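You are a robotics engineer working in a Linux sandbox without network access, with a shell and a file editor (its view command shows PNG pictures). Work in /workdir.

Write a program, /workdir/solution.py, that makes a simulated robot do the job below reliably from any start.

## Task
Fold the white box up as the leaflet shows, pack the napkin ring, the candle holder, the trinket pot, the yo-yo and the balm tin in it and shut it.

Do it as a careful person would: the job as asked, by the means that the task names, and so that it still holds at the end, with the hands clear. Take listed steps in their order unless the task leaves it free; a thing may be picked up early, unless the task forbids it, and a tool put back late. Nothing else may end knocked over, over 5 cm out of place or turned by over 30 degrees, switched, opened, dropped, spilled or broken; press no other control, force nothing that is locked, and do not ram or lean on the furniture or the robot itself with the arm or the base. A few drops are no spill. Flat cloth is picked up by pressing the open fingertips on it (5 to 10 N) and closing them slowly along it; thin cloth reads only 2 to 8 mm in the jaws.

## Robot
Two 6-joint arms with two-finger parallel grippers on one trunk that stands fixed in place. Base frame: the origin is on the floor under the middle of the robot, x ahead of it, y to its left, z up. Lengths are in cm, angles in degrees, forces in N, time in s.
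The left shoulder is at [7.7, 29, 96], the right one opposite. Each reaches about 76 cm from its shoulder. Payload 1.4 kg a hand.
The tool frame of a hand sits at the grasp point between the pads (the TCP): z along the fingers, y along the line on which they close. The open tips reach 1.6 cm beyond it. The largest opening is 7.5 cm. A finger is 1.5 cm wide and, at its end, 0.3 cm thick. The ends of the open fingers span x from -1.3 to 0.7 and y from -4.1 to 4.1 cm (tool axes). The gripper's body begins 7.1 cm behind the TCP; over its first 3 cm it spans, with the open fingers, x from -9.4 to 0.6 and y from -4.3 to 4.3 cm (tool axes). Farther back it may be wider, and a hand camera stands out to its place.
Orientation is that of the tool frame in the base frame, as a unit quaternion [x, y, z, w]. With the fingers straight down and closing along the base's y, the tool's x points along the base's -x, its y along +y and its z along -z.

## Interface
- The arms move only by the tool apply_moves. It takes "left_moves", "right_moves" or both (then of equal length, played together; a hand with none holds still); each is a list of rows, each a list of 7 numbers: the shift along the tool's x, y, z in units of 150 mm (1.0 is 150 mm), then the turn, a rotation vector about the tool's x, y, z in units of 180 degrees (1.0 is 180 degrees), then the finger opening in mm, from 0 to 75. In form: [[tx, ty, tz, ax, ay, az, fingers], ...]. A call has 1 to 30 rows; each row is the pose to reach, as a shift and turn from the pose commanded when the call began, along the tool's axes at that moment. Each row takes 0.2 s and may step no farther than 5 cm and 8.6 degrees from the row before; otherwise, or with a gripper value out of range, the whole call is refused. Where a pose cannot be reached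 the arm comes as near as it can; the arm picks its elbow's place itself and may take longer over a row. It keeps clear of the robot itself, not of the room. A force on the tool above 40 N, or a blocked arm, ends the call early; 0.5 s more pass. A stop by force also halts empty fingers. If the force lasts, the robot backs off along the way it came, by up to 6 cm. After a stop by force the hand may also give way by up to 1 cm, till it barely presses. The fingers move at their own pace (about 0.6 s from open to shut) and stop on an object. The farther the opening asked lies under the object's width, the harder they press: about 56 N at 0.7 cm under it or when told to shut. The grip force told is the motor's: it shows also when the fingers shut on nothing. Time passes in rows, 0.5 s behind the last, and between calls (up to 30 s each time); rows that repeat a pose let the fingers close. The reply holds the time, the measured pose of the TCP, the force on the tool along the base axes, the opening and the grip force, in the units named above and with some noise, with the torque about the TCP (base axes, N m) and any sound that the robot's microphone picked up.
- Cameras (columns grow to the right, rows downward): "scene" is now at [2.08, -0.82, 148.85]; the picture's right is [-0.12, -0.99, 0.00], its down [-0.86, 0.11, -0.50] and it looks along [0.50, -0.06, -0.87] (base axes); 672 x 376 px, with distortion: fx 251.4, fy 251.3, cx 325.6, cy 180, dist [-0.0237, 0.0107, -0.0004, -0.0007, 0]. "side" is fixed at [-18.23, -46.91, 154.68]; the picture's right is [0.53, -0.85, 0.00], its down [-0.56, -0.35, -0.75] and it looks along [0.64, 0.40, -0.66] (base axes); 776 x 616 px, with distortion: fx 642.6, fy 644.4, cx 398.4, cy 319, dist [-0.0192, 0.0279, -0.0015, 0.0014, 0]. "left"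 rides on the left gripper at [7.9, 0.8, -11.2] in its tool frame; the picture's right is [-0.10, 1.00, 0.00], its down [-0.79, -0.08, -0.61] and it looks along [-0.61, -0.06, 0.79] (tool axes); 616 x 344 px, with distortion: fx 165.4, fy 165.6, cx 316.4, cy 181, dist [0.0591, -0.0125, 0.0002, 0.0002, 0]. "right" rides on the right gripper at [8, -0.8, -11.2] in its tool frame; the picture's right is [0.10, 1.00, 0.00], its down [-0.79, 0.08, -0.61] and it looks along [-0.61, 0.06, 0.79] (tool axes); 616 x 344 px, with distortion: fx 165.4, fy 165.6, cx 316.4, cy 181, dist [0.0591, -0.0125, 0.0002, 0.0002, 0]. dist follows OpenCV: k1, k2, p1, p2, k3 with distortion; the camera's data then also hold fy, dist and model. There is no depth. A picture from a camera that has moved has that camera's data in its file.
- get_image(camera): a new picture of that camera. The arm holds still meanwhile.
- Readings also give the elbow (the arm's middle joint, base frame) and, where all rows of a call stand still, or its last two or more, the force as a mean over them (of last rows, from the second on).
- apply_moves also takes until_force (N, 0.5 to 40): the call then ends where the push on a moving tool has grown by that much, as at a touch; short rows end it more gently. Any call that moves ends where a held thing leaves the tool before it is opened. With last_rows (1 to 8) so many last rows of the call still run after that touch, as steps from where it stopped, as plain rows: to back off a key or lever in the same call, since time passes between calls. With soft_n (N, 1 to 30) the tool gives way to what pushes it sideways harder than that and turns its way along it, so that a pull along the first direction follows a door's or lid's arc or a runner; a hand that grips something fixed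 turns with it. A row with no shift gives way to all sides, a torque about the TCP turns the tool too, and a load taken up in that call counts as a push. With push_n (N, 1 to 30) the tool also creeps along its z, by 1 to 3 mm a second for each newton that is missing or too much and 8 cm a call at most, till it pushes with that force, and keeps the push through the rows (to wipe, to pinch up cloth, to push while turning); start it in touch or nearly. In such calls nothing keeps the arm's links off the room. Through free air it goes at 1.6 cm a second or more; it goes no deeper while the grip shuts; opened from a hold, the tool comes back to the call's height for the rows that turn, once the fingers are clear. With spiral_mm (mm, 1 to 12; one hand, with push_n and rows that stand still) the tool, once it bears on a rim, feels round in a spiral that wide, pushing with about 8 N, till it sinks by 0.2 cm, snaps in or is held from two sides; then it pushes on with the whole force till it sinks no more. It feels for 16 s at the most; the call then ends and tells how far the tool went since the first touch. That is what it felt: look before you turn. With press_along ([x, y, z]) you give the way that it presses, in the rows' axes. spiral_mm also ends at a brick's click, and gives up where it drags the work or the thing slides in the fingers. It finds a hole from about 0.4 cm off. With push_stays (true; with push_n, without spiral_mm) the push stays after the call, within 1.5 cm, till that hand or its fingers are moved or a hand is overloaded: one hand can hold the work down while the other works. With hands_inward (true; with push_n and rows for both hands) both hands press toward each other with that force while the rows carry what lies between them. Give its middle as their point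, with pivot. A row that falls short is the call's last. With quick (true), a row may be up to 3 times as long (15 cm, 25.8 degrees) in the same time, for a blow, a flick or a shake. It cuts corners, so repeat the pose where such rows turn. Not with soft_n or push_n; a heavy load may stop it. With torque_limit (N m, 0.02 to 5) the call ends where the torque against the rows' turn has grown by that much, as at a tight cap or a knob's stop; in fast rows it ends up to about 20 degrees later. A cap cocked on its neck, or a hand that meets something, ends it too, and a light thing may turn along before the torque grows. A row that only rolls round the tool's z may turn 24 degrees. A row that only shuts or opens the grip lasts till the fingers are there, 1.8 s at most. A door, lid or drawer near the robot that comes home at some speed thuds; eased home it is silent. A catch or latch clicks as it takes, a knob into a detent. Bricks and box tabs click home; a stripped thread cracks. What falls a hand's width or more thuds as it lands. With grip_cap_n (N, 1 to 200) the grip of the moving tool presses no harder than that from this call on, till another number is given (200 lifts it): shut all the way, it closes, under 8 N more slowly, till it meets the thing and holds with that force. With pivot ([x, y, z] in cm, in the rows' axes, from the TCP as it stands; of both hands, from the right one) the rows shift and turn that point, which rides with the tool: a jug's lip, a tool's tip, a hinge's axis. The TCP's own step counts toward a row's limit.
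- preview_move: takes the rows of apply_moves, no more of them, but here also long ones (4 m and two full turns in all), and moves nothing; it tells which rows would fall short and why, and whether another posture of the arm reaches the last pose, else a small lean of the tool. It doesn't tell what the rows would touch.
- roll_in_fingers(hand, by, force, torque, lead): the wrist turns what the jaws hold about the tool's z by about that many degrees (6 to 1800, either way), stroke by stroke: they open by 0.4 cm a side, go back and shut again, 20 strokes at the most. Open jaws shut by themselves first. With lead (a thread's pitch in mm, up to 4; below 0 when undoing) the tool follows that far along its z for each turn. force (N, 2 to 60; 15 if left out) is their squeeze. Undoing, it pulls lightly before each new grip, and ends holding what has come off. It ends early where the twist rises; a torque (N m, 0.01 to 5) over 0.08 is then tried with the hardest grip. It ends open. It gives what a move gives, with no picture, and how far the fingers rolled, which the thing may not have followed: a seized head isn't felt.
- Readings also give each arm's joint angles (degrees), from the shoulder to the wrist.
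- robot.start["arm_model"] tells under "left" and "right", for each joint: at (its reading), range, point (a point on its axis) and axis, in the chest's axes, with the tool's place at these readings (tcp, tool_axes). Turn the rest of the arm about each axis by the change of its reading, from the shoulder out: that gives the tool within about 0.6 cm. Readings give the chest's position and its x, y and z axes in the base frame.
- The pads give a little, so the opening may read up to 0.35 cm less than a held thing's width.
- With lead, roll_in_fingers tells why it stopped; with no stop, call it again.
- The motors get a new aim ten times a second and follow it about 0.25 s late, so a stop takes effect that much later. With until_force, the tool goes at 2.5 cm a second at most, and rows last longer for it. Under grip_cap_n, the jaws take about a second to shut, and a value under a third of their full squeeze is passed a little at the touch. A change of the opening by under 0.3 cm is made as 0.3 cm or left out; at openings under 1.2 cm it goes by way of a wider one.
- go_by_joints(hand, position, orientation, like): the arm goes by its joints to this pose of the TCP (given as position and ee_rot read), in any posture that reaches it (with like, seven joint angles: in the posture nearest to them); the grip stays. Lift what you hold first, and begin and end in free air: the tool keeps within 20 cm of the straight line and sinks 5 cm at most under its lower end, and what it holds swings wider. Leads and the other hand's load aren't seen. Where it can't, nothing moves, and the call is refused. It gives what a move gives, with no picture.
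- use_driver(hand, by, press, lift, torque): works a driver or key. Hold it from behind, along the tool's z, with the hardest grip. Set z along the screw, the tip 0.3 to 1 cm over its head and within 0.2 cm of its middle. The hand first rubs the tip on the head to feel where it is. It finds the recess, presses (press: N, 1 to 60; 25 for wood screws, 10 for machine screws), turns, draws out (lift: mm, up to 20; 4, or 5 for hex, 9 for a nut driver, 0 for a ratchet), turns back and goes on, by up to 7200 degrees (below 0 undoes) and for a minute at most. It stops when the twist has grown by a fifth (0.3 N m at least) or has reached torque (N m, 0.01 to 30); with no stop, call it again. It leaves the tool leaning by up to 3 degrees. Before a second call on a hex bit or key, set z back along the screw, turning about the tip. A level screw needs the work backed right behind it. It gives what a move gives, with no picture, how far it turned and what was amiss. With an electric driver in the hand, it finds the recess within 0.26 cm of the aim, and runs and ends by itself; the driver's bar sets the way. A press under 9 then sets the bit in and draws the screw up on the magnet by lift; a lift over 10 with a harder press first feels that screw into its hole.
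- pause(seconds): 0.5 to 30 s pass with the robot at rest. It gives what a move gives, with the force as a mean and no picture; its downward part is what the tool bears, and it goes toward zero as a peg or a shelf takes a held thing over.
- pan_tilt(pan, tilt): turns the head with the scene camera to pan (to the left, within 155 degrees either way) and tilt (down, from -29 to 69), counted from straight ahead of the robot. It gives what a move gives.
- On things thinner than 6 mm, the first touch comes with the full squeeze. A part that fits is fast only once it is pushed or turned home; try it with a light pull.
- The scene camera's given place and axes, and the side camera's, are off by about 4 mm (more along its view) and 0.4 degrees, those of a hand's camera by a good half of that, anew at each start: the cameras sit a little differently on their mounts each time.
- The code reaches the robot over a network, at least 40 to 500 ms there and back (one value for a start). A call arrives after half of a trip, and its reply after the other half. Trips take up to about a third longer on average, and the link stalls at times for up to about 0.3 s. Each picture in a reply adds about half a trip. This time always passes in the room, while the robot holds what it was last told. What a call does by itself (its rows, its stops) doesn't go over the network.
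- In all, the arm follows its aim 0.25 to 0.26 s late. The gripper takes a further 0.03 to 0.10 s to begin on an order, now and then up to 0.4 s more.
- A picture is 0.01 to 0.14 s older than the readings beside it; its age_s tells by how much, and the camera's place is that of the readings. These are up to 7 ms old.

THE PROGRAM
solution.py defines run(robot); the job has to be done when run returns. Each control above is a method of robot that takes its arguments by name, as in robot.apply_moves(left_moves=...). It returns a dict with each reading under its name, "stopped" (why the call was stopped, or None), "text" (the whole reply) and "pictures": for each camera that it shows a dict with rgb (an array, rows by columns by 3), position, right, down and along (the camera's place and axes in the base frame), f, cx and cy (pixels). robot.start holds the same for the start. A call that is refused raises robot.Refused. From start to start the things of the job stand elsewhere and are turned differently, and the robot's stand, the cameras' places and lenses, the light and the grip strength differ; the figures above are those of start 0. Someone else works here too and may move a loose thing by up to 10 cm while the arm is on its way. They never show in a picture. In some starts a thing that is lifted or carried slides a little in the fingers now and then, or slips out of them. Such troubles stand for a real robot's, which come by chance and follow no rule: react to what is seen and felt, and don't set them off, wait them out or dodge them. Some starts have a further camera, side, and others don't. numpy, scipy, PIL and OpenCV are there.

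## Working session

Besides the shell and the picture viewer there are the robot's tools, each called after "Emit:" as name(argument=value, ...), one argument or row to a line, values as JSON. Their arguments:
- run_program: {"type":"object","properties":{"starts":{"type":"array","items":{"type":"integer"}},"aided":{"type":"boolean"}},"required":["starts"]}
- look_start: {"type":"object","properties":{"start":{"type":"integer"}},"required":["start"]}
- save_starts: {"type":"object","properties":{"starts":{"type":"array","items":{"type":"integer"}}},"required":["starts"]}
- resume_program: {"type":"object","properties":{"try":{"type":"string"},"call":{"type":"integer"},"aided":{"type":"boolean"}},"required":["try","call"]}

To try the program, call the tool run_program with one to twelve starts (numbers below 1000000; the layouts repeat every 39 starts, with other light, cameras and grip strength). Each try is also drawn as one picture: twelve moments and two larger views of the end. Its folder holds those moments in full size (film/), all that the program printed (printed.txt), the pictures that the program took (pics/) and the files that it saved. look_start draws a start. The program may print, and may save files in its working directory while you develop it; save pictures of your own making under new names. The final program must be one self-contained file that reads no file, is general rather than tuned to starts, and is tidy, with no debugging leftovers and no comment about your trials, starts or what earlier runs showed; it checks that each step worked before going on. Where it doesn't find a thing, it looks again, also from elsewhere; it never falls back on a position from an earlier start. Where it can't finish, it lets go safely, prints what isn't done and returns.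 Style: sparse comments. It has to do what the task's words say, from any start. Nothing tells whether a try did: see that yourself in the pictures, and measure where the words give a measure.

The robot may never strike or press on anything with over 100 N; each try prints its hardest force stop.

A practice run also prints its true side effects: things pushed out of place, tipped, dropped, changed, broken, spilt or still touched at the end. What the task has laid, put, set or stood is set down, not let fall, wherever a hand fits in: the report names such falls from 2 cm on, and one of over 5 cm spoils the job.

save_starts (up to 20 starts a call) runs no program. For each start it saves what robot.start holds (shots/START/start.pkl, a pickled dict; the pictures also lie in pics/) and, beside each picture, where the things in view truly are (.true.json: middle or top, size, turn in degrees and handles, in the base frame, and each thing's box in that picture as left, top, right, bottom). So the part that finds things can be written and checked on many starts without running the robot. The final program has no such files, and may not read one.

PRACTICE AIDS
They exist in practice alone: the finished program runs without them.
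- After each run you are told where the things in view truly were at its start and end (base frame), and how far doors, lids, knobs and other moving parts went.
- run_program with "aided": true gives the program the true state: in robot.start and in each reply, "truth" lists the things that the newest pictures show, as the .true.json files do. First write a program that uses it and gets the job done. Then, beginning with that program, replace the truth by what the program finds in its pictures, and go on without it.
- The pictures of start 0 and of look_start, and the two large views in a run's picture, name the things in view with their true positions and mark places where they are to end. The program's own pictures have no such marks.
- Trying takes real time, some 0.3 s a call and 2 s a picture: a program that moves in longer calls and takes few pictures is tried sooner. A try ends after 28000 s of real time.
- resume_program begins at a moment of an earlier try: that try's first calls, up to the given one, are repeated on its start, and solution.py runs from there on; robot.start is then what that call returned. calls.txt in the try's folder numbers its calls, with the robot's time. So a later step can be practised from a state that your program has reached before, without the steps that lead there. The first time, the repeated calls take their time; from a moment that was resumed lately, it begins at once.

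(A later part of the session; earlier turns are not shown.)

```bash
cd /workdir && ls && wc -l src/*.py && cat build.sh
```

```text
an1.py
an10.py
an11.py
an12.py
an2.py
an3.py
an4.py
an5.py
an6.py
an7.py
an8.py
an9.py
arm.py
bot.py
bound.pkl
box.py
build.sh
cal.pkl
cals.py
cam.py
col.py
crop.py
dry.py
dry2.py
dry3.py
e1.py
e10.py
e11.py
e12.py
e13.py
e2.py
e20.py
e21.py
e22.py
e23.py
e24.py
e25.py
e26.py
e3.py
e4.py
e5.py
e6.py
e7.py
e8.py
e9.py
flatfit.py
geo.py
harness.py
head.py
kin.py
last.sh
lay.py
layouts.pkl
lib0.py
mk.sh
model.py
mont.py
ov.sh
pics
prim.py
rep.py
runs
s1.py
s2.py
sec.sh
see.py
shots
solution.py
src
src_054
src_055
start0
t1.py
t2.py
tp.py
tq.py
tr.py
v
vs.py
vt.py
x1.py
x2.py
x3.py
x4.py
   33 src/00_head.py
   78 src/10_kin.py
   84 src/20_box.py
  270 src/30_see.py
   79 src/35_room.py
  128 src/40_arm.py
  153 src/50_rig.py
  211 src/60_hands.py
  216 src/70_fold.py
  160 src/74_pack.py
  122 src/77_close.py
  186 src/80_main.py
   51 src/99_dev.py
 1771 total
#!/bin/bash
# build.sh [extra.py|-] [try tapeidx]   dev build;  build.sh final
cd /workdir
if [ "$1" = final ]; then cat src/[0-8]*.py | grep -v '#D$' > solution.py; exit; fi
cat src/[0-8]*.py > solution.py
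if [ -n "$1" ] && [ "$1" != - ]; then cat $1 >> solution.py; fi
if [ -n "$2" ]; then echo "RESUME=('$2',$3)" >> solution.py; else echo "RESUME=None" >> solution.py; fi
cat src/99_dev.py >> solution.py
```

```bash
cd /workdir && cat src/00_head.py src/10_kin.py src/20_box.py
```

```text
"""Fold the white mailer box, pack five round things in it and shut it.

Lengths are in cm, angles in degrees, forces in N. The box's own frame has y from
the front wall to the lid; L and R in a panel's name mean its -x and +x side.
"""
import contextlib
import copy
import itertools
import math

import cv2
import numpy as np
from scipy.ndimage import distance_transform_edt, map_coordinates
from scipy.optimize import least_squares
from scipy.spatial import ConvexHull
from scipy.spatial.transform import Rotation as Rot

X, Y, Z = np.eye(3)
TABLE = 74.


class Failed(Exception):
    """A step did not work."""


class Blocked(Failed):
    """An arm was stopped or could not get there."""


class Moved(Failed):
    """Something is no longer where it was."""


# ---------------------------------------------------------------- kinematics

SIDE = {'left': 1, 'right': -1}
LIMITS = np.array([[-148, 173], [-88, 118], [25, 175], [-87, 87], [2, 178], [-118, 118.]])
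FLANGE = np.array([[0, 0, 1.], [0, 1, 0], [-1, 0, 0]])
TIP = Z * 1.6


def unit(v):
    return np.asarray(v, float) / np.linalg.norm(v)


def cos_sin(degrees):
    return math.cos(math.radians(degrees)), math.sin(math.radians(degrees))


def rot(axis, degrees):
    x, y, z = axis
    c, s = cos_sin(degrees)
    K = np.array([[0, -z, y], [z, 0, -x], [-y, x, 0]])
    return np.eye(3) + s * K + (1 - c) * K @ K


def turned(vector):
    return Rot.from_rotvec(np.radians(vector)).as_matrix()


def turn_of(R):
    return np.degrees(Rot.from_matrix(R).as_rotvec())


def lean(azimuth, tilt=0.):
    """Fingers down, tipped toward azimuth with the camera on the low side; they close across it."""
    return rot(Z, azimuth) @ rot(Y, -tilt) @ np.diag([-1., 1, -1])


def roll(degrees, tilt=0.):
    """Fingers closing along y, their tips swung toward +y."""
    return rot(X, degrees) @ lean(0, tilt)


def chain(hand, q):
    """The TCP's pose, and each joint's place and axis."""
    s = SIDE[hand]
    A = rot(Z, -s * q[0])
    B, C, D = (A @ rot(Y, a) for a in (q[1], q[1] + q[2] - 90, q[1] + q[2] + q[3] - 90))
    E = D @ rot(Z, s * (q[4] - 90)) @ rot(X, -s * q[5])
    base = np.array([6, 30. * s, 96])
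    joints = np.cumsum([base, A[:, 0] * 2, B[:, 2] * 26.4, C @ [24.5, 0, 6], D[:, 0] * 7.4, np.zeros(3)], 0)
    axes = np.array([-s * Z, A[:, 1], A[:, 1], A[:, 1], s * D[:, 2], -s * E[:, 0]])
    return joints[5] + E @ [16.63, 0, -4.4], E @ FLANGE, joints, axes


def fk(hand, q):
    return chain(hand, q)[:2]


def ik(hand, p, R):
    s = SIDE[hand]
    w = p - R @ [4.4, 0, 16.63] - [6, 30 * s, 96]
    swing = math.atan2(w[1], w[0])
    M = rot(Z, -math.degrees(swing)) @ R @ FLANGE.T
    pitch = math.atan2(-M[2, 0], M[0, 0])
    r, z = math.hypot(w[0], w[1]) - 2 - 7.4 * math.cos(pitch), w[2] + 7.4 * math.sin(pitch)
    span = math.hypot(r, z)
    c = (26.4 ** 2 + span ** 2 - 24.5 ** 2 - 6 ** 2) / (2 * 26.4 * span)
    if abs(c) > 1:
        return None
    upper = math.atan2(r, z) - math.acos(c)
    fore = math.atan2(26.4 * math.cos(upper) - z, r - 26.4 * math.sin(upper)) + math.atan2(6, 24.5)
    yaw, spin = math.asin(np.clip(M[1, 0], -1, 1)), math.atan2(-M[1, 2], M[1, 1])
    return np.degrees([-s * swing, upper, fore - upper, pitch - fore, s * yaw, -s * spin]) + [0, 0, 90, 0, 90, 0]


def slack_in_joints(q):
    return -np.inf if q is None else min((q - LIMITS[:, 0]).min(), (LIMITS[:, 1] - q).min())


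# ---------------------------------------------------------------- the box

CARD = .3


def build_panels():
    """name: parent, a point on the crease, the crease's axis, outline in the flat blank."""
    def both(half):
        return half + [(-x, y) for x, y in half[::-1]]

    panels = {
        'floor': (None, (0, 0), X, both([(7.65, -7.9), (7.65, 7.9)])),
        'front': ('floor', (0, -7.9), -X, both([(7.75, -13.02), (7.75, -7.9)])),
        'rim': ('front', (0, -13.02), -X, both([(7.4, -13.69), (7.4, -13.02)])),
        'inner': ('rim', (0, -13.69), -X, both([(2.4, -18.75), (2.6, -19.03), (5.75, -19.03), (5.95, -18.75),
                                                (7.15, -18.75), (7.4, -13.69)])),
        'back': ('floor', (0, 7.9), X, both([(7.65, 7.9), (7.65, 13.02)])),
        'lid': ('back', (0, 13.02), X, both([(7.2, 13.02), (7.2, 27.8)])),
        'flap': ('lid', (0, 27.8), X, both([(6.85, 27.8), (5.6, 32.05)]))}
    for s, n in ((-1, 'L'), (1, 'R')):
        for name, parent, at, axis, outline in (
                ('side', 'floor', (s * 7.65, 0), -s * Y, [(7.65, -7.57), (12.77, -7.57), (12.77, 7.57), (7.65, 7.57)]),
                ('front ear', 'side ' + n, (0, -7.57), -X,
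                 [(7.95, -13.65), (11.6, -13.65), (12.6, -11.7), (12.6, -7.57), (7.95, -7.57)]),
                ('back ear', 'side ' + n, (0, 7.57), X, [(7.95, 7.57), (12.6, 7.57), (12.6, 11.5), (11.6, 13.45), (7.95, 13.45)]),
                ('wing', 'lid', (s * 7.2, 0), -s * Y,
                 [(7.2, 13.7), (8.3, 14.1), (9.6, 15.1), (10.7, 16.6), (11.5, 18.2), (11.5, 25.5), (7.2, 27.2)])):
            panels[f'{name} {n}'] = parent, at, axis, [(s * x, y) for x, y in outline][::s]
    return panels


PANELS = build_panels()
NAMES = list(PANELS)


class Box:
    def __init__(self):
        self.c, self.yaw, self.a = np.array([0, 0, TABLE]), 0., dict.fromkeys(PANELS, 0.)

    @property
    def B(self):
        return rot(Z, self.yaw)

    def at(self, x, y, z=0.):
        return self.c + self.B @ [x, y, z]

    def pose(self, x, y, z, R):
        return self.at(x, y, z), self.B @ R

    def local(self, p):
        return (p - self.c) @ self.B

    def put(self, x, y, yaw):
        box = copy.copy(self)
        box.c, box.yaw = np.array([x, y, TABLE]), yaw
        return box

    def corners(self):
        return np.array([t + R @ [*p, 0] for name, (R, t) in self.frames().items() if name for p in PANELS[name][3]])

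    def frames(self, **angles):
        frames = {None: (self.B, self.c + Z * CARD / 2)}
        for name, (parent, at, axis, _) in PANELS.items():
            R, t = frames[parent]
            A, p = rot(axis, angles.get(name, self.a[name])), np.array([*at, 0.])
            frames[name] = R @ A, t + R @ (p - A @ p)
        return frames

    def on(self, name, x, y, z=0., **angles):
        """Where a point of the flat blank is once the creases are at these angles."""
        R, t = self.frames(**angles)[name]
        return t + R @ [x, y, z]

    def distance(self, P, standing=False):
        """How far each point is from the card, or from the panels that don't lie flat."""
        frames, least = self.frames(), np.full(len(P), 99.)
        for name, walls in zip(PANELS, PANEL_WALLS):
            R, t = frames[name]
            if not standing or any(abs(self.a[hinge]) > 3 for hinge in lineage(name)):
                Q = (P - t) @ R
                least = np.minimum(least, np.hypot(np.maximum(0, (Q[:, :2] @ walls[:, :2].T + walls[:, 2]).max(1)), Q[:, 2]))
        return least - CARD / 2
```

```bash
cd /workdir && cat src/30_see.py src/35_room.py
```

```text
# ---------------------------------------------------------------- seeing

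def cuboid(*spans):
    return np.stack(np.meshgrid(*spans), -1).reshape(-1, 3)


def tube(a, b, r):
    d = unit(np.subtract(b, a))
    u = unit(np.cross(d, [.3, .5, .8]))
    turn = np.linspace(0, 2 * np.pi, 10, endpoint=False)[:, None]
    ring = r * (u * np.cos(turn) + np.cross(d, u) * np.sin(turn))
    return np.concatenate([ring + p for p in np.linspace(a, b, 6)])


FINGER = np.array([[x, y, 1.6 - h] for h in (0, .7, 1.4, 2.2, 3.2, 4.4, 5.7, 7.1, 8.7)
                   for x in np.linspace(.75, max(-9.2, -.7 - 1.2 * h), 2 + int(h)) for y in (0, min(2.8, .35 + .345 * h))])
PLATFORM = cuboid(np.linspace(-10, 15.3, 6), np.linspace(-42, 42, 12), (83.5, 89))


def arm_parts(hand, q, shift, width):
    """Convex lumps that together cover an arm."""
    p, R, joints, axes = chain(hand, q)
    side = SIDE[hand]
    finger = FINGER + Y * width / 2
    tool = [finger, finger * [1, -1, 1], cuboid(np.linspace(-9.4, .8, 6), (-4.6, 0, 4.6), (-10.5, -7.1)),
            tube((-4.4, 0, -10), (-4.4, 0, -21), 3.6),
            cuboid((6.6, 10.2), (.8 * side - 1.8, .8 * side + 1.8), (-13.8, -10.2)),
            tube((-1, 0, -15), (8, .8 * side, -12.5), 1)]
    elbow = joints[2]
    bend = elbow + rot(Z, -side * q[0]) @ rot(Y, q[1] + q[2] - 90) @ [2, 0, 6]
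    links = [tube(joints[1] - Z * 6, elbow, 3.8), tube(elbow * 1.4 - bend * .4, bend * 1.4 - elbow * .4, 4.8),
             tube(bend, joints[3], 3.6), tube(joints[3], joints[4], 3.6), tube(joints[4], joints[4] + side * axes[4] * 9, 3.3)]
    return [part @ R.T + p + shift for part in tool] + [part + shift for part in links]


class View:
    """A picture, its camera's pose and what the robot itself hides in it."""

    def __init__(self, picture, p, R, slack, parts=()):
        self.rgb = picture['rgb'].astype(np.float32)
        self.p, self.R, self.slack = p, R, np.repeat(slack, 3)
        self.f = np.array([picture['f'], picture.get('fy', picture['f'])])
        self.centre = np.array([picture['cx'], picture['cy']])
        self.dist = np.array(picture.get('dist', np.zeros(5)), float)
        red, green, blue = np.moveaxis(cv2.blur(self.rgb, (5, 5)), 2, 0) + 1
        brown = (red > 1.35 * blue) & (red > 1.12 * green) & (red < 1.8 * green) & (red > 50)
        self.wood = np.median(self.rgb[brown], 0) if brown.sum() > 500 else np.array([130., 90, 62])
        # zero on wood, lit or shaded, and about one on lit card
        pale = self.rgb[..., 2] / self.wood[2] - self.rgb[..., 0] / self.wood[0]
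        self.pale = cv2.GaussianBlur(pale, (0, 0), .7) / 1.4
        red, green, blue = np.moveaxis(np.log((self.rgb + 4) / (self.wood + 4)), 2, 0)
        self.tint = cv2.GaussianBlur(np.dstack([red - green, blue - green, green]).astype(np.float32), (0, 0), .6)
        self.hidden = np.zeros(pale.shape, np.uint8)
        for part in parts:
            uv, ok = self.project(part)
            if ok.sum() > 2:
                cv2.fillConvexPoly(self.hidden, cv2.convexHull(uv[ok].astype(np.int32)), 1)
        self.hidden = cv2.dilate(self.hidden, np.ones((7, 7), np.uint8))
        self.hidden[:2] = self.hidden[-2:] = self.hidden[:, :2] = self.hidden[:, -2:] = 1

    def project(self, P):
        Q = (P - self.p) @ self.R
        xy = Q[..., :2] / np.maximum(Q[..., 2:], 1e-3)
        r = np.sum(xy ** 2, -1, keepdims=True)
        ok = (Q[..., 2] > 1) & (r[..., 0] < 12)
        k1, k2, p1, p2, k3 = self.dist
        r = np.minimum(r, 4.5)
        t = np.array([p2, p1])
        bent = xy * (1 + k1 * r + k2 * r ** 2 + k3 * r ** 3 + 2 * (xy @ t)[..., None]) + t * r
        return np.clip(bent * self.f + self.centre, -2000, 2000), ok

    def shows(self, P):
        uv, ok = self.project(P)
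        h, w = self.hidden.shape
        i = np.clip(np.rint(uv), 0, [w - 1, h - 1]).astype(int)
        return uv, ok & (self.hidden[i[..., 1], i[..., 0]] == 0)

    def sample(self, uv, image=None):
        image = self.pale if image is None else image
        return map_coordinates(image, [uv[..., 1], uv[..., 0]], order=1, mode='nearest')

    def nudge(self, step):
        self.p = self.p + step[:3]
        self.R = turned(step[3:]) @ self.R

    def tints(self, P):
        """Redness, blueness and brightness beside the table's at these points, and which of them the picture shows."""
        uv, ok = self.shows(P)
        return np.stack([self.sample(uv, plane) for plane in np.moveaxis(self.tint, 2, 0)], -1), ok


def likeness(tints, tint, spread):
    return np.exp(-np.sum(((tints - tint) / spread) ** 2, -1) / 2)


def build_outline():
    """Points along all panel edges: panel, place, direction, and whether it is a crease."""
    rows, walls = [], np.zeros((len(PANELS), 10, 3))
    for k, (name, (parent, at, axis, poly)) in enumerate(PANELS.items()):
        poly = np.array(poly)
        hull = ConvexHull(poly).equations
        walls[k, :len(hull)] = hull
        for a, b in zip(poly, np.roll(poly, -1, 0)):
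            length = np.linalg.norm(b - a)
            along = (b - a) / length
            for t in np.arange(.3, length - .25, .45):
                p = a + along * t
                on = lambda at, axis: abs((p - at) @ [axis[1], -axis[0]]) < .01
                crease = parent is not None and on(at, axis)
                if crease or not any(v[0] == name and on(v[1], v[2]) for v in PANELS.values()):
                    rows.append([k, *p, 0, *along, 0, crease])
    rows = np.array(rows)
    return rows[:, 0].astype(int), rows[:, 1:4], rows[:, 4:7], rows[:, 7] > 0, walls


EDGE_PANEL, EDGE_AT, EDGE_ALONG, EDGE_CREASE, PANEL_WALLS = build_outline()


def lineage(name):
    return [] if name == 'floor' else [name] + lineage(PANELS[name][0])


MOVED_BY = np.array([[hinge in lineage(name) for hinge in NAMES] for name in NAMES])


def moved_by(hinges):
    return MOVED_BY[:, [NAMES.index(name) for name in hinges]].any(1)


def card_along(origin, P, Rs, ts):
    """How far along the rays through P each panel is met, with P at 1."""
    o = np.einsum('kij,ki->kj', Rs, origin - ts)
    d = np.einsum('kij,ni->nkj', Rs, P - origin)
    t = -o[:, 2] / np.where(abs(d[..., 2]) < 1e-9, 1e-9, d[..., 2])
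    xy = o[:, :2] + t[..., None] * d[..., :2]
    within = (np.einsum('nkj,kej->nke', xy, PANEL_WALLS[..., :2]) + PANEL_WALLS[..., 2]).max(2) <= 1e-6
    return np.where(within & (t > 0), t, np.inf)


def edges_in_view(view, frames, only=None, masked=True):
    """Where the picture should step down from card: panel, point, pixel, outward normal, and whether to the table."""
    Rs, ts = (np.array([frames[n][i] for n in NAMES]) for i in (0, 1))
    pick = np.ones(len(EDGE_PANEL), bool) if only is None else only[EDGE_PANEL]
    k, crease = EDGE_PANEL[pick], EDGE_CREASE[pick]
    mid = np.einsum('nij,nj->ni', Rs[k], EDGE_AT[pick]) + ts[k]
    along = np.einsum('nij,nj->ni', Rs[k], EDGE_ALONG[pick])
    ray = mid - view.p
    depth = np.linalg.norm(ray, axis=1, keepdims=True)
    face = -Rs[k, :, 2] * np.sign(np.sum(Rs[k, :, 2] * ray, 1, keepdims=True))
    outward = np.cross(along, Rs[k, :, 2])
    across = np.cross(ray, along)
    across *= np.sign(np.sum(across * outward, 1, keepdims=True)) / (np.linalg.norm(across, axis=1, keepdims=True) + 1e-9)
    pixel = depth / view.f[0]
    P = mid + CARD / 2 * np.where(crease[:, None], across, face)
    inner = card_along(view.p, mid - across * pixel * 1.2, Rs, ts)
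    outer = card_along(view.p, mid + across * (pixel * 2 + .15), Rs, ts).min(1)
    own = inner[np.arange(len(k)), k]
    bare = np.isinf(outer) & np.isfinite(own) & (inner.min(1) > np.where(np.isfinite(own), own, 0) - .35 / depth[:, 0])
    # against other card only a cut edge shows, as a dark strip
    strip = ~crease & (-np.sum(outward * ray, 1) > .5 * depth[:, 0]) & np.isfinite(outer) & (outer > 1 + 1 / depth[:, 0])
    strip &= np.where(k[:, None] == np.arange(len(NAMES)), np.inf, inner).min(1) > 1 - .1 / depth[:, 0]
    k, P, along, across, bare = (np.r_[a[bare | strip & np.isfinite(own)], b[strip]] for a, b in (
        (k, k), (P, mid - CARD / 2 * face), (along, along), (across, -across), (bare, bare)))
    uv, ok = view.shows(P) if masked else view.project(P)
    n = (view.project(P + .05 * along)[0] - uv)[:, ::-1] * [1, -1]
    n *= np.sign(np.sum(n * (view.project(P + .05 * across)[0] - uv), 1, keepdims=True))
    n /= np.linalg.norm(n, axis=1, keepdims=True) + 1e-9
    return k[ok], P[ok], uv[ok], n[ok], bare[ok]


def nearest_steps(view, uv, n, reach):
    """Offset along each normal to the best step down, and its height."""
    s = np.arange(-reach - 2, reach + 2.01, .5)
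    line = view.sample(uv[:, None] + s[:, None] * n[:, None])
    step, s = line[:, :-4] - line[:, 4:], s[2:-2]
    peak = (step[:, 1:-1] >= step[:, :-2]) & (step[:, 1:-1] > step[:, 2:])
    merit = np.where(peak, np.minimum(step[:, 1:-1], .35) * np.exp(-(s[1:-1] / reach) ** 2), 0)
    i, j = np.arange(len(uv)), merit.argmax(1) + 1
    a, b, c = step[i, j - 1], step[i, j], step[i, j + 1]
    return s[j] + .25 * np.clip((a - c) / np.minimum(a - 2 * b + c, -1e-6), -1, 1), b * (merit.max(1, initial=0) > 0)


def fit(views, box, play, reaches, only=None):
    """Move box, creases and cameras till the edges lie on the pictures.

    play: how unsure x, y, yaw and each crease are. Returns the share and count of
    matched edge points, and the information matrix.
    """
    sure = np.concatenate([play] + [v.slack for v in views]) ** -2.
    total = np.zeros(len(sure))
    for reach in reaches:
        frames = box.frames()
        axes = np.array([frames[n][0] @ PANELS[n][2] for n in NAMES[1:]])
        pivots = np.array([box.on(n, *PANELS[n][1]) for n in NAMES[1:]])
        H, g, matched, expected = np.diag(sure), -sure * total, 0, 1
        for i, view in enumerate(views):
            k, P, uv, n, bare = edges_in_view(view, frames, only)
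            off, height = nearest_steps(view, uv, n, reach)
            D = np.stack([np.sum((view.project(P + .01 * e)[0] - uv) * n, 1) for e in (X, Y, Z)], 1) * 100
            J = np.zeros((len(P), len(sure)))
            J[:, :2], J[:, 2] = D[:, :2], np.radians(np.cross(P - box.c, D)[:, 2])
            J[:, 3:17] = np.radians(np.sum(np.cross(P[:, None] - pivots, D[:, None]) * axes, 2)) * MOVED_BY[k, 1:]
            J[:, 17 + 6 * i:23 + 6 * i] = -np.c_[D, np.radians(np.cross(P - view.p, D))]
            w = np.clip((height - .05) / .25, 0, 1) / (1 + (off / max(.5, reach / 3)) ** 2) / max(1, reach / 3) ** 2
            H, g = H + J.T * w @ J, g + J.T @ (w * off)
            found = (abs(off) < 1.2) & (height > .07)
            matched, expected = matched + found.sum(), expected + np.sum(found | bare)
        step = np.linalg.solve(H, g)
        total += step
        box.c, box.yaw = box.c + [*step[:2], 0], box.yaw + step[2]
        for name, d in zip(NAMES[1:], step[3:17]):
            box.a[name] += d
        for view, d in zip(views, step[17:].reshape(-1, 6)):
            view.nudge(d)
    return matched / expected, matched, H


def scan(views, box, name, low, high, only):
    """The crease angle that the pictures support best, and that support."""
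    angles = np.arange(low, high + 1, 2.)
    support = np.zeros(len(angles))
    for i, a in enumerate(angles):
        frames = box.frames(**{name: a})
        for view in views:
            uv, n = edges_in_view(view, frames, only)[2:4]
            step = view.sample(uv - n) - view.sample(uv + n)
            support[i] += np.sum(np.clip(step / .2, -.3, 1) - .2)
    return angles[support.argmax()], support.max()


def search(view, box, centres, yaws, gap=3):
    """Try the box in many places of one picture and leave it in the best."""
    soft = np.clip(cv2.GaussianBlur(view.pale, (0, 0), gap / 3) / .35, 0, 1)
    best = -np.inf, box.c, box.yaw
    for box.yaw in yaws:
        _, P, _, n, _ = edges_in_view(view, box.frames(), masked=False)
        P, n = P[::len(P) // 80 + 1], n[::len(P) // 80 + 1] * gap
        uv, ok = view.shows(P + (centres - box.c)[:, None])
        score = np.mean((view.sample(uv - n, soft) - view.sample(uv + n, soft) - .15) * ok, 1)
        best = max(best, (score.max(), centres[score.argmax()], box.yaw), key=lambda b: b[0])
    score, box.c, box.yaw = best
    return score


def places(x, y, half_x, half_y, step):
    return cuboid(np.arange(x - half_x, x + half_x + .01, step), np.arange(y - half_y, y + half_y + .01, step), [TABLE])


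def straighten(view, box):
    """The view from a camera of unknown error, turned till the box fits; also what fit returns."""
    soft = np.clip(cv2.GaussianBlur(view.pale, (0, 0), 2.5) / .35, 0, 1)
    turns = cuboid(np.arange(-12, 12.1, 1.5), np.arange(-12, 12.1, 1.5), np.arange(-9, 10, 3)) @ view.R.T
    _, P, uv, n, _ = edges_in_view(view, box.frames(), masked=False)
    pick = np.flatnonzero((abs(uv - view.centre) < view.centre + 40).all(1))[::3]
    pivot = view.p + view.R[:, 1] * 8
    uv, ok = view.shows((P[pick] - pivot) @ turned(turns) + pivot)
    score = np.sum((view.sample(uv - 5 * n[pick], soft) - view.sample(uv + 5 * n[pick], soft) - .15) * ok, 1) / (ok.sum(1) + 20)
    best = None
    for turn in [np.zeros(3), *turns[np.argsort(-score)[:24:2]]]:
        trial = copy.copy(view)
        trial.slack = np.repeat([1.5, 4.], 3)
        trial.nudge(np.r_[(turned(turn) - np.eye(3)) @ (view.p - pivot), turn])
        result = trial, *fit([trial], copy.deepcopy(box), np.r_[.01, .01, .01, np.full(14, .2)], [14, 11, 9, 6, 4, 3, 2, 2])
        if best is None or result[1] > best[1]:
            best = result
        if best[1] > .88:
            break
    return best


# name: radius, height, radius of the clearest rim, and rings of a tint (from, to, tint, spread);
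# a second ring's brightness counts from the first one's
THINGS = {
    'balm tin': (2.4, 1.9, 2.4, [(.8, 2., (-.06, -.56, .45), (.08, .28, .5))]),
    'yo-yo': (2.5, 2.1, 2.45, [(.8, 2., (.72, .02, -.52), (.2, .12, .45))]),
    'candle holder': (2.7, 2.1, 1.85, [(.5, 1.4, (-.23, .21, .7), (.07, .07, .45)), (2.15, 2.5, (-.05, -.06, -.45), (.08, .1, .35))]),
    'napkin ring': (2.3, 2., 2.3, [(1.7, 2.05, (-.17, .12, .45), (.07, .07, .45)), (.3, 1., (-.1, .08, -.85), (.18, .15, .4))]),
    'trinket pot': (2.2, 2.2, 2.2, [(.7, 1.7, (.04, .125, -.42), (.07, .06, .35))])}
LEAFLET_LEAN = .42


def circle(degrees):
    return np.stack([np.cos(np.radians(degrees)), np.sin(np.radians(degrees)), 0 * degrees], -1)


def spot(view, name, feet):
    """Which of these places a thing most likely stands on, and how well it matches."""
    _, height, _, rings = THINGS[name]
    score, level = np.ones(len(feet)), 0
    for low, high, tint, spread in rings:
        ring = (np.linspace(low, high, 3)[:, None, None] * circle(np.arange(0, 360, 30.))).reshape(-1, 3)
        tints, ok = view.tints(feet[:, None] + Z * height + ring)
        like = np.sum(np.sqrt(likeness(tints - level, tint, spread)) * ok, 1) / np.maximum(ok.sum(1), .7 * len(ring))
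        score = np.minimum(score, like ** 2)
        level = tints.mean(1, keepdims=True) * Z
    return feet[score.argmax()], score.max()


def pinpoint(view, name, foot):
    """Go by the far half of the top's rim, the only edge that the thing's own side does not blur."""
    _, height, rim, rings = THINGS[name]
    away = foot - view.p
    arc = circle(np.degrees(np.arctan2(away[1], away[0])) + np.arange(-100, 101, 8.))
    gap = max(.15, 1.1 * np.linalg.norm(away) / view.f[0])
    near = foot + cuboid(np.arange(-1.2, 1.21, .08), np.arange(-1.2, 1.21, .08), [0.])
    (inside, ok), (outside, ok_too) = (view.tints(near[:, None] + Z * height + arc * r) for r in (rim - gap, rim + gap))
    way = unit(np.multiply(rings[0][2], [1, 1, .15]))
    edge = np.sum(np.sqrt(np.clip((inside - outside) @ way, 0, .6)) * ok * ok_too, 1)
    return near[edge.argmax()] if (ok & ok_too).mean() > .6 else foot


class Room:
    """Where there is bare table, and how far the leaflet lets a hand go."""

    def __init__(self, view, box):
        self.xs, self.ys = np.arange(10, 90, .5), np.arange(-55, 60, .5)
        grid = np.stack(np.meshgrid(self.xs, self.ys, [TABLE], indexing='ij'), -1)[:, :, 0]
        tints, ok = view.tints(grid)
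        like = likeness(tints, 0, (.1, .1, .9))
        blank = box.distance(grid.reshape(-1, 3)).reshape(like.shape) < 1
        disc = cv2.getStructuringElement(cv2.MORPH_ELLIPSE, (19, 19))
        top = cv2.morphologyEx(((like > .4) & ok | blank).astype(np.uint8), cv2.MORPH_OPEN, np.ones((5, 5), np.uint8))
        top = cv2.morphologyEx(cv2.morphologyEx(top, cv2.MORPH_CLOSE, disc), cv2.MORPH_OPEN, disc)
        labels = cv2.connectedComponents(top)[1]
        top = labels == labels[self.cell(box.c)]
        self.inland = distance_transform_edt(top) / 2
        beyond = ~top & ok & (self.xs[:, None] > 42)
        self.far = np.where(top.any(0) & beyond.any(0), self.xs[beyond.argmax(0)], 90)
        self.right = self.ys[np.argmax(top.sum(0) > 60)]
        self.far[self.ys < self.right + 4] = 90
        near_top = (distance_transform_edt(~top) < 8) & (self.xs[:, None] < self.far - 1) & (self.ys < 40)
        self.feet = grid[near_top]

    def cell(self, P):
        return tuple(np.clip(np.rint((P[..., k] - axis[0]) * 2).astype(int), 0, len(axis) - 1) for k, axis in enumerate((self.xs, self.ys)))

    def to_leaflet(self, P):
        aside = np.arange(-6, 7)
        ahead = self.far[self.cell(P[:, None] + aside[:, None] * Y)[1]] + (P[:, 2:] - TABLE) * LEAFLET_LEAN - P[:, :1]
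        return np.maximum(.9 * ahead, abs(aside)).min()

    def gap(self, parts):
        """The least distance of an arm from leaflet, platform and table; the fingers may touch the table."""
        hand = np.concatenate(parts[:6])
        platform = np.maximum(0, np.c_[hand[:, 0] - 17.3, abs(hand[:, 1]) - 45.5, abs(hand[:, 2] - 86.5) - 3])
        return min(self.to_leaflet(np.concatenate(parts[:6] + parts[8:])), np.linalg.norm(platform, axis=1).min(),
                   np.concatenate(parts[2:6])[:, 2].min() - TABLE + 1)
```

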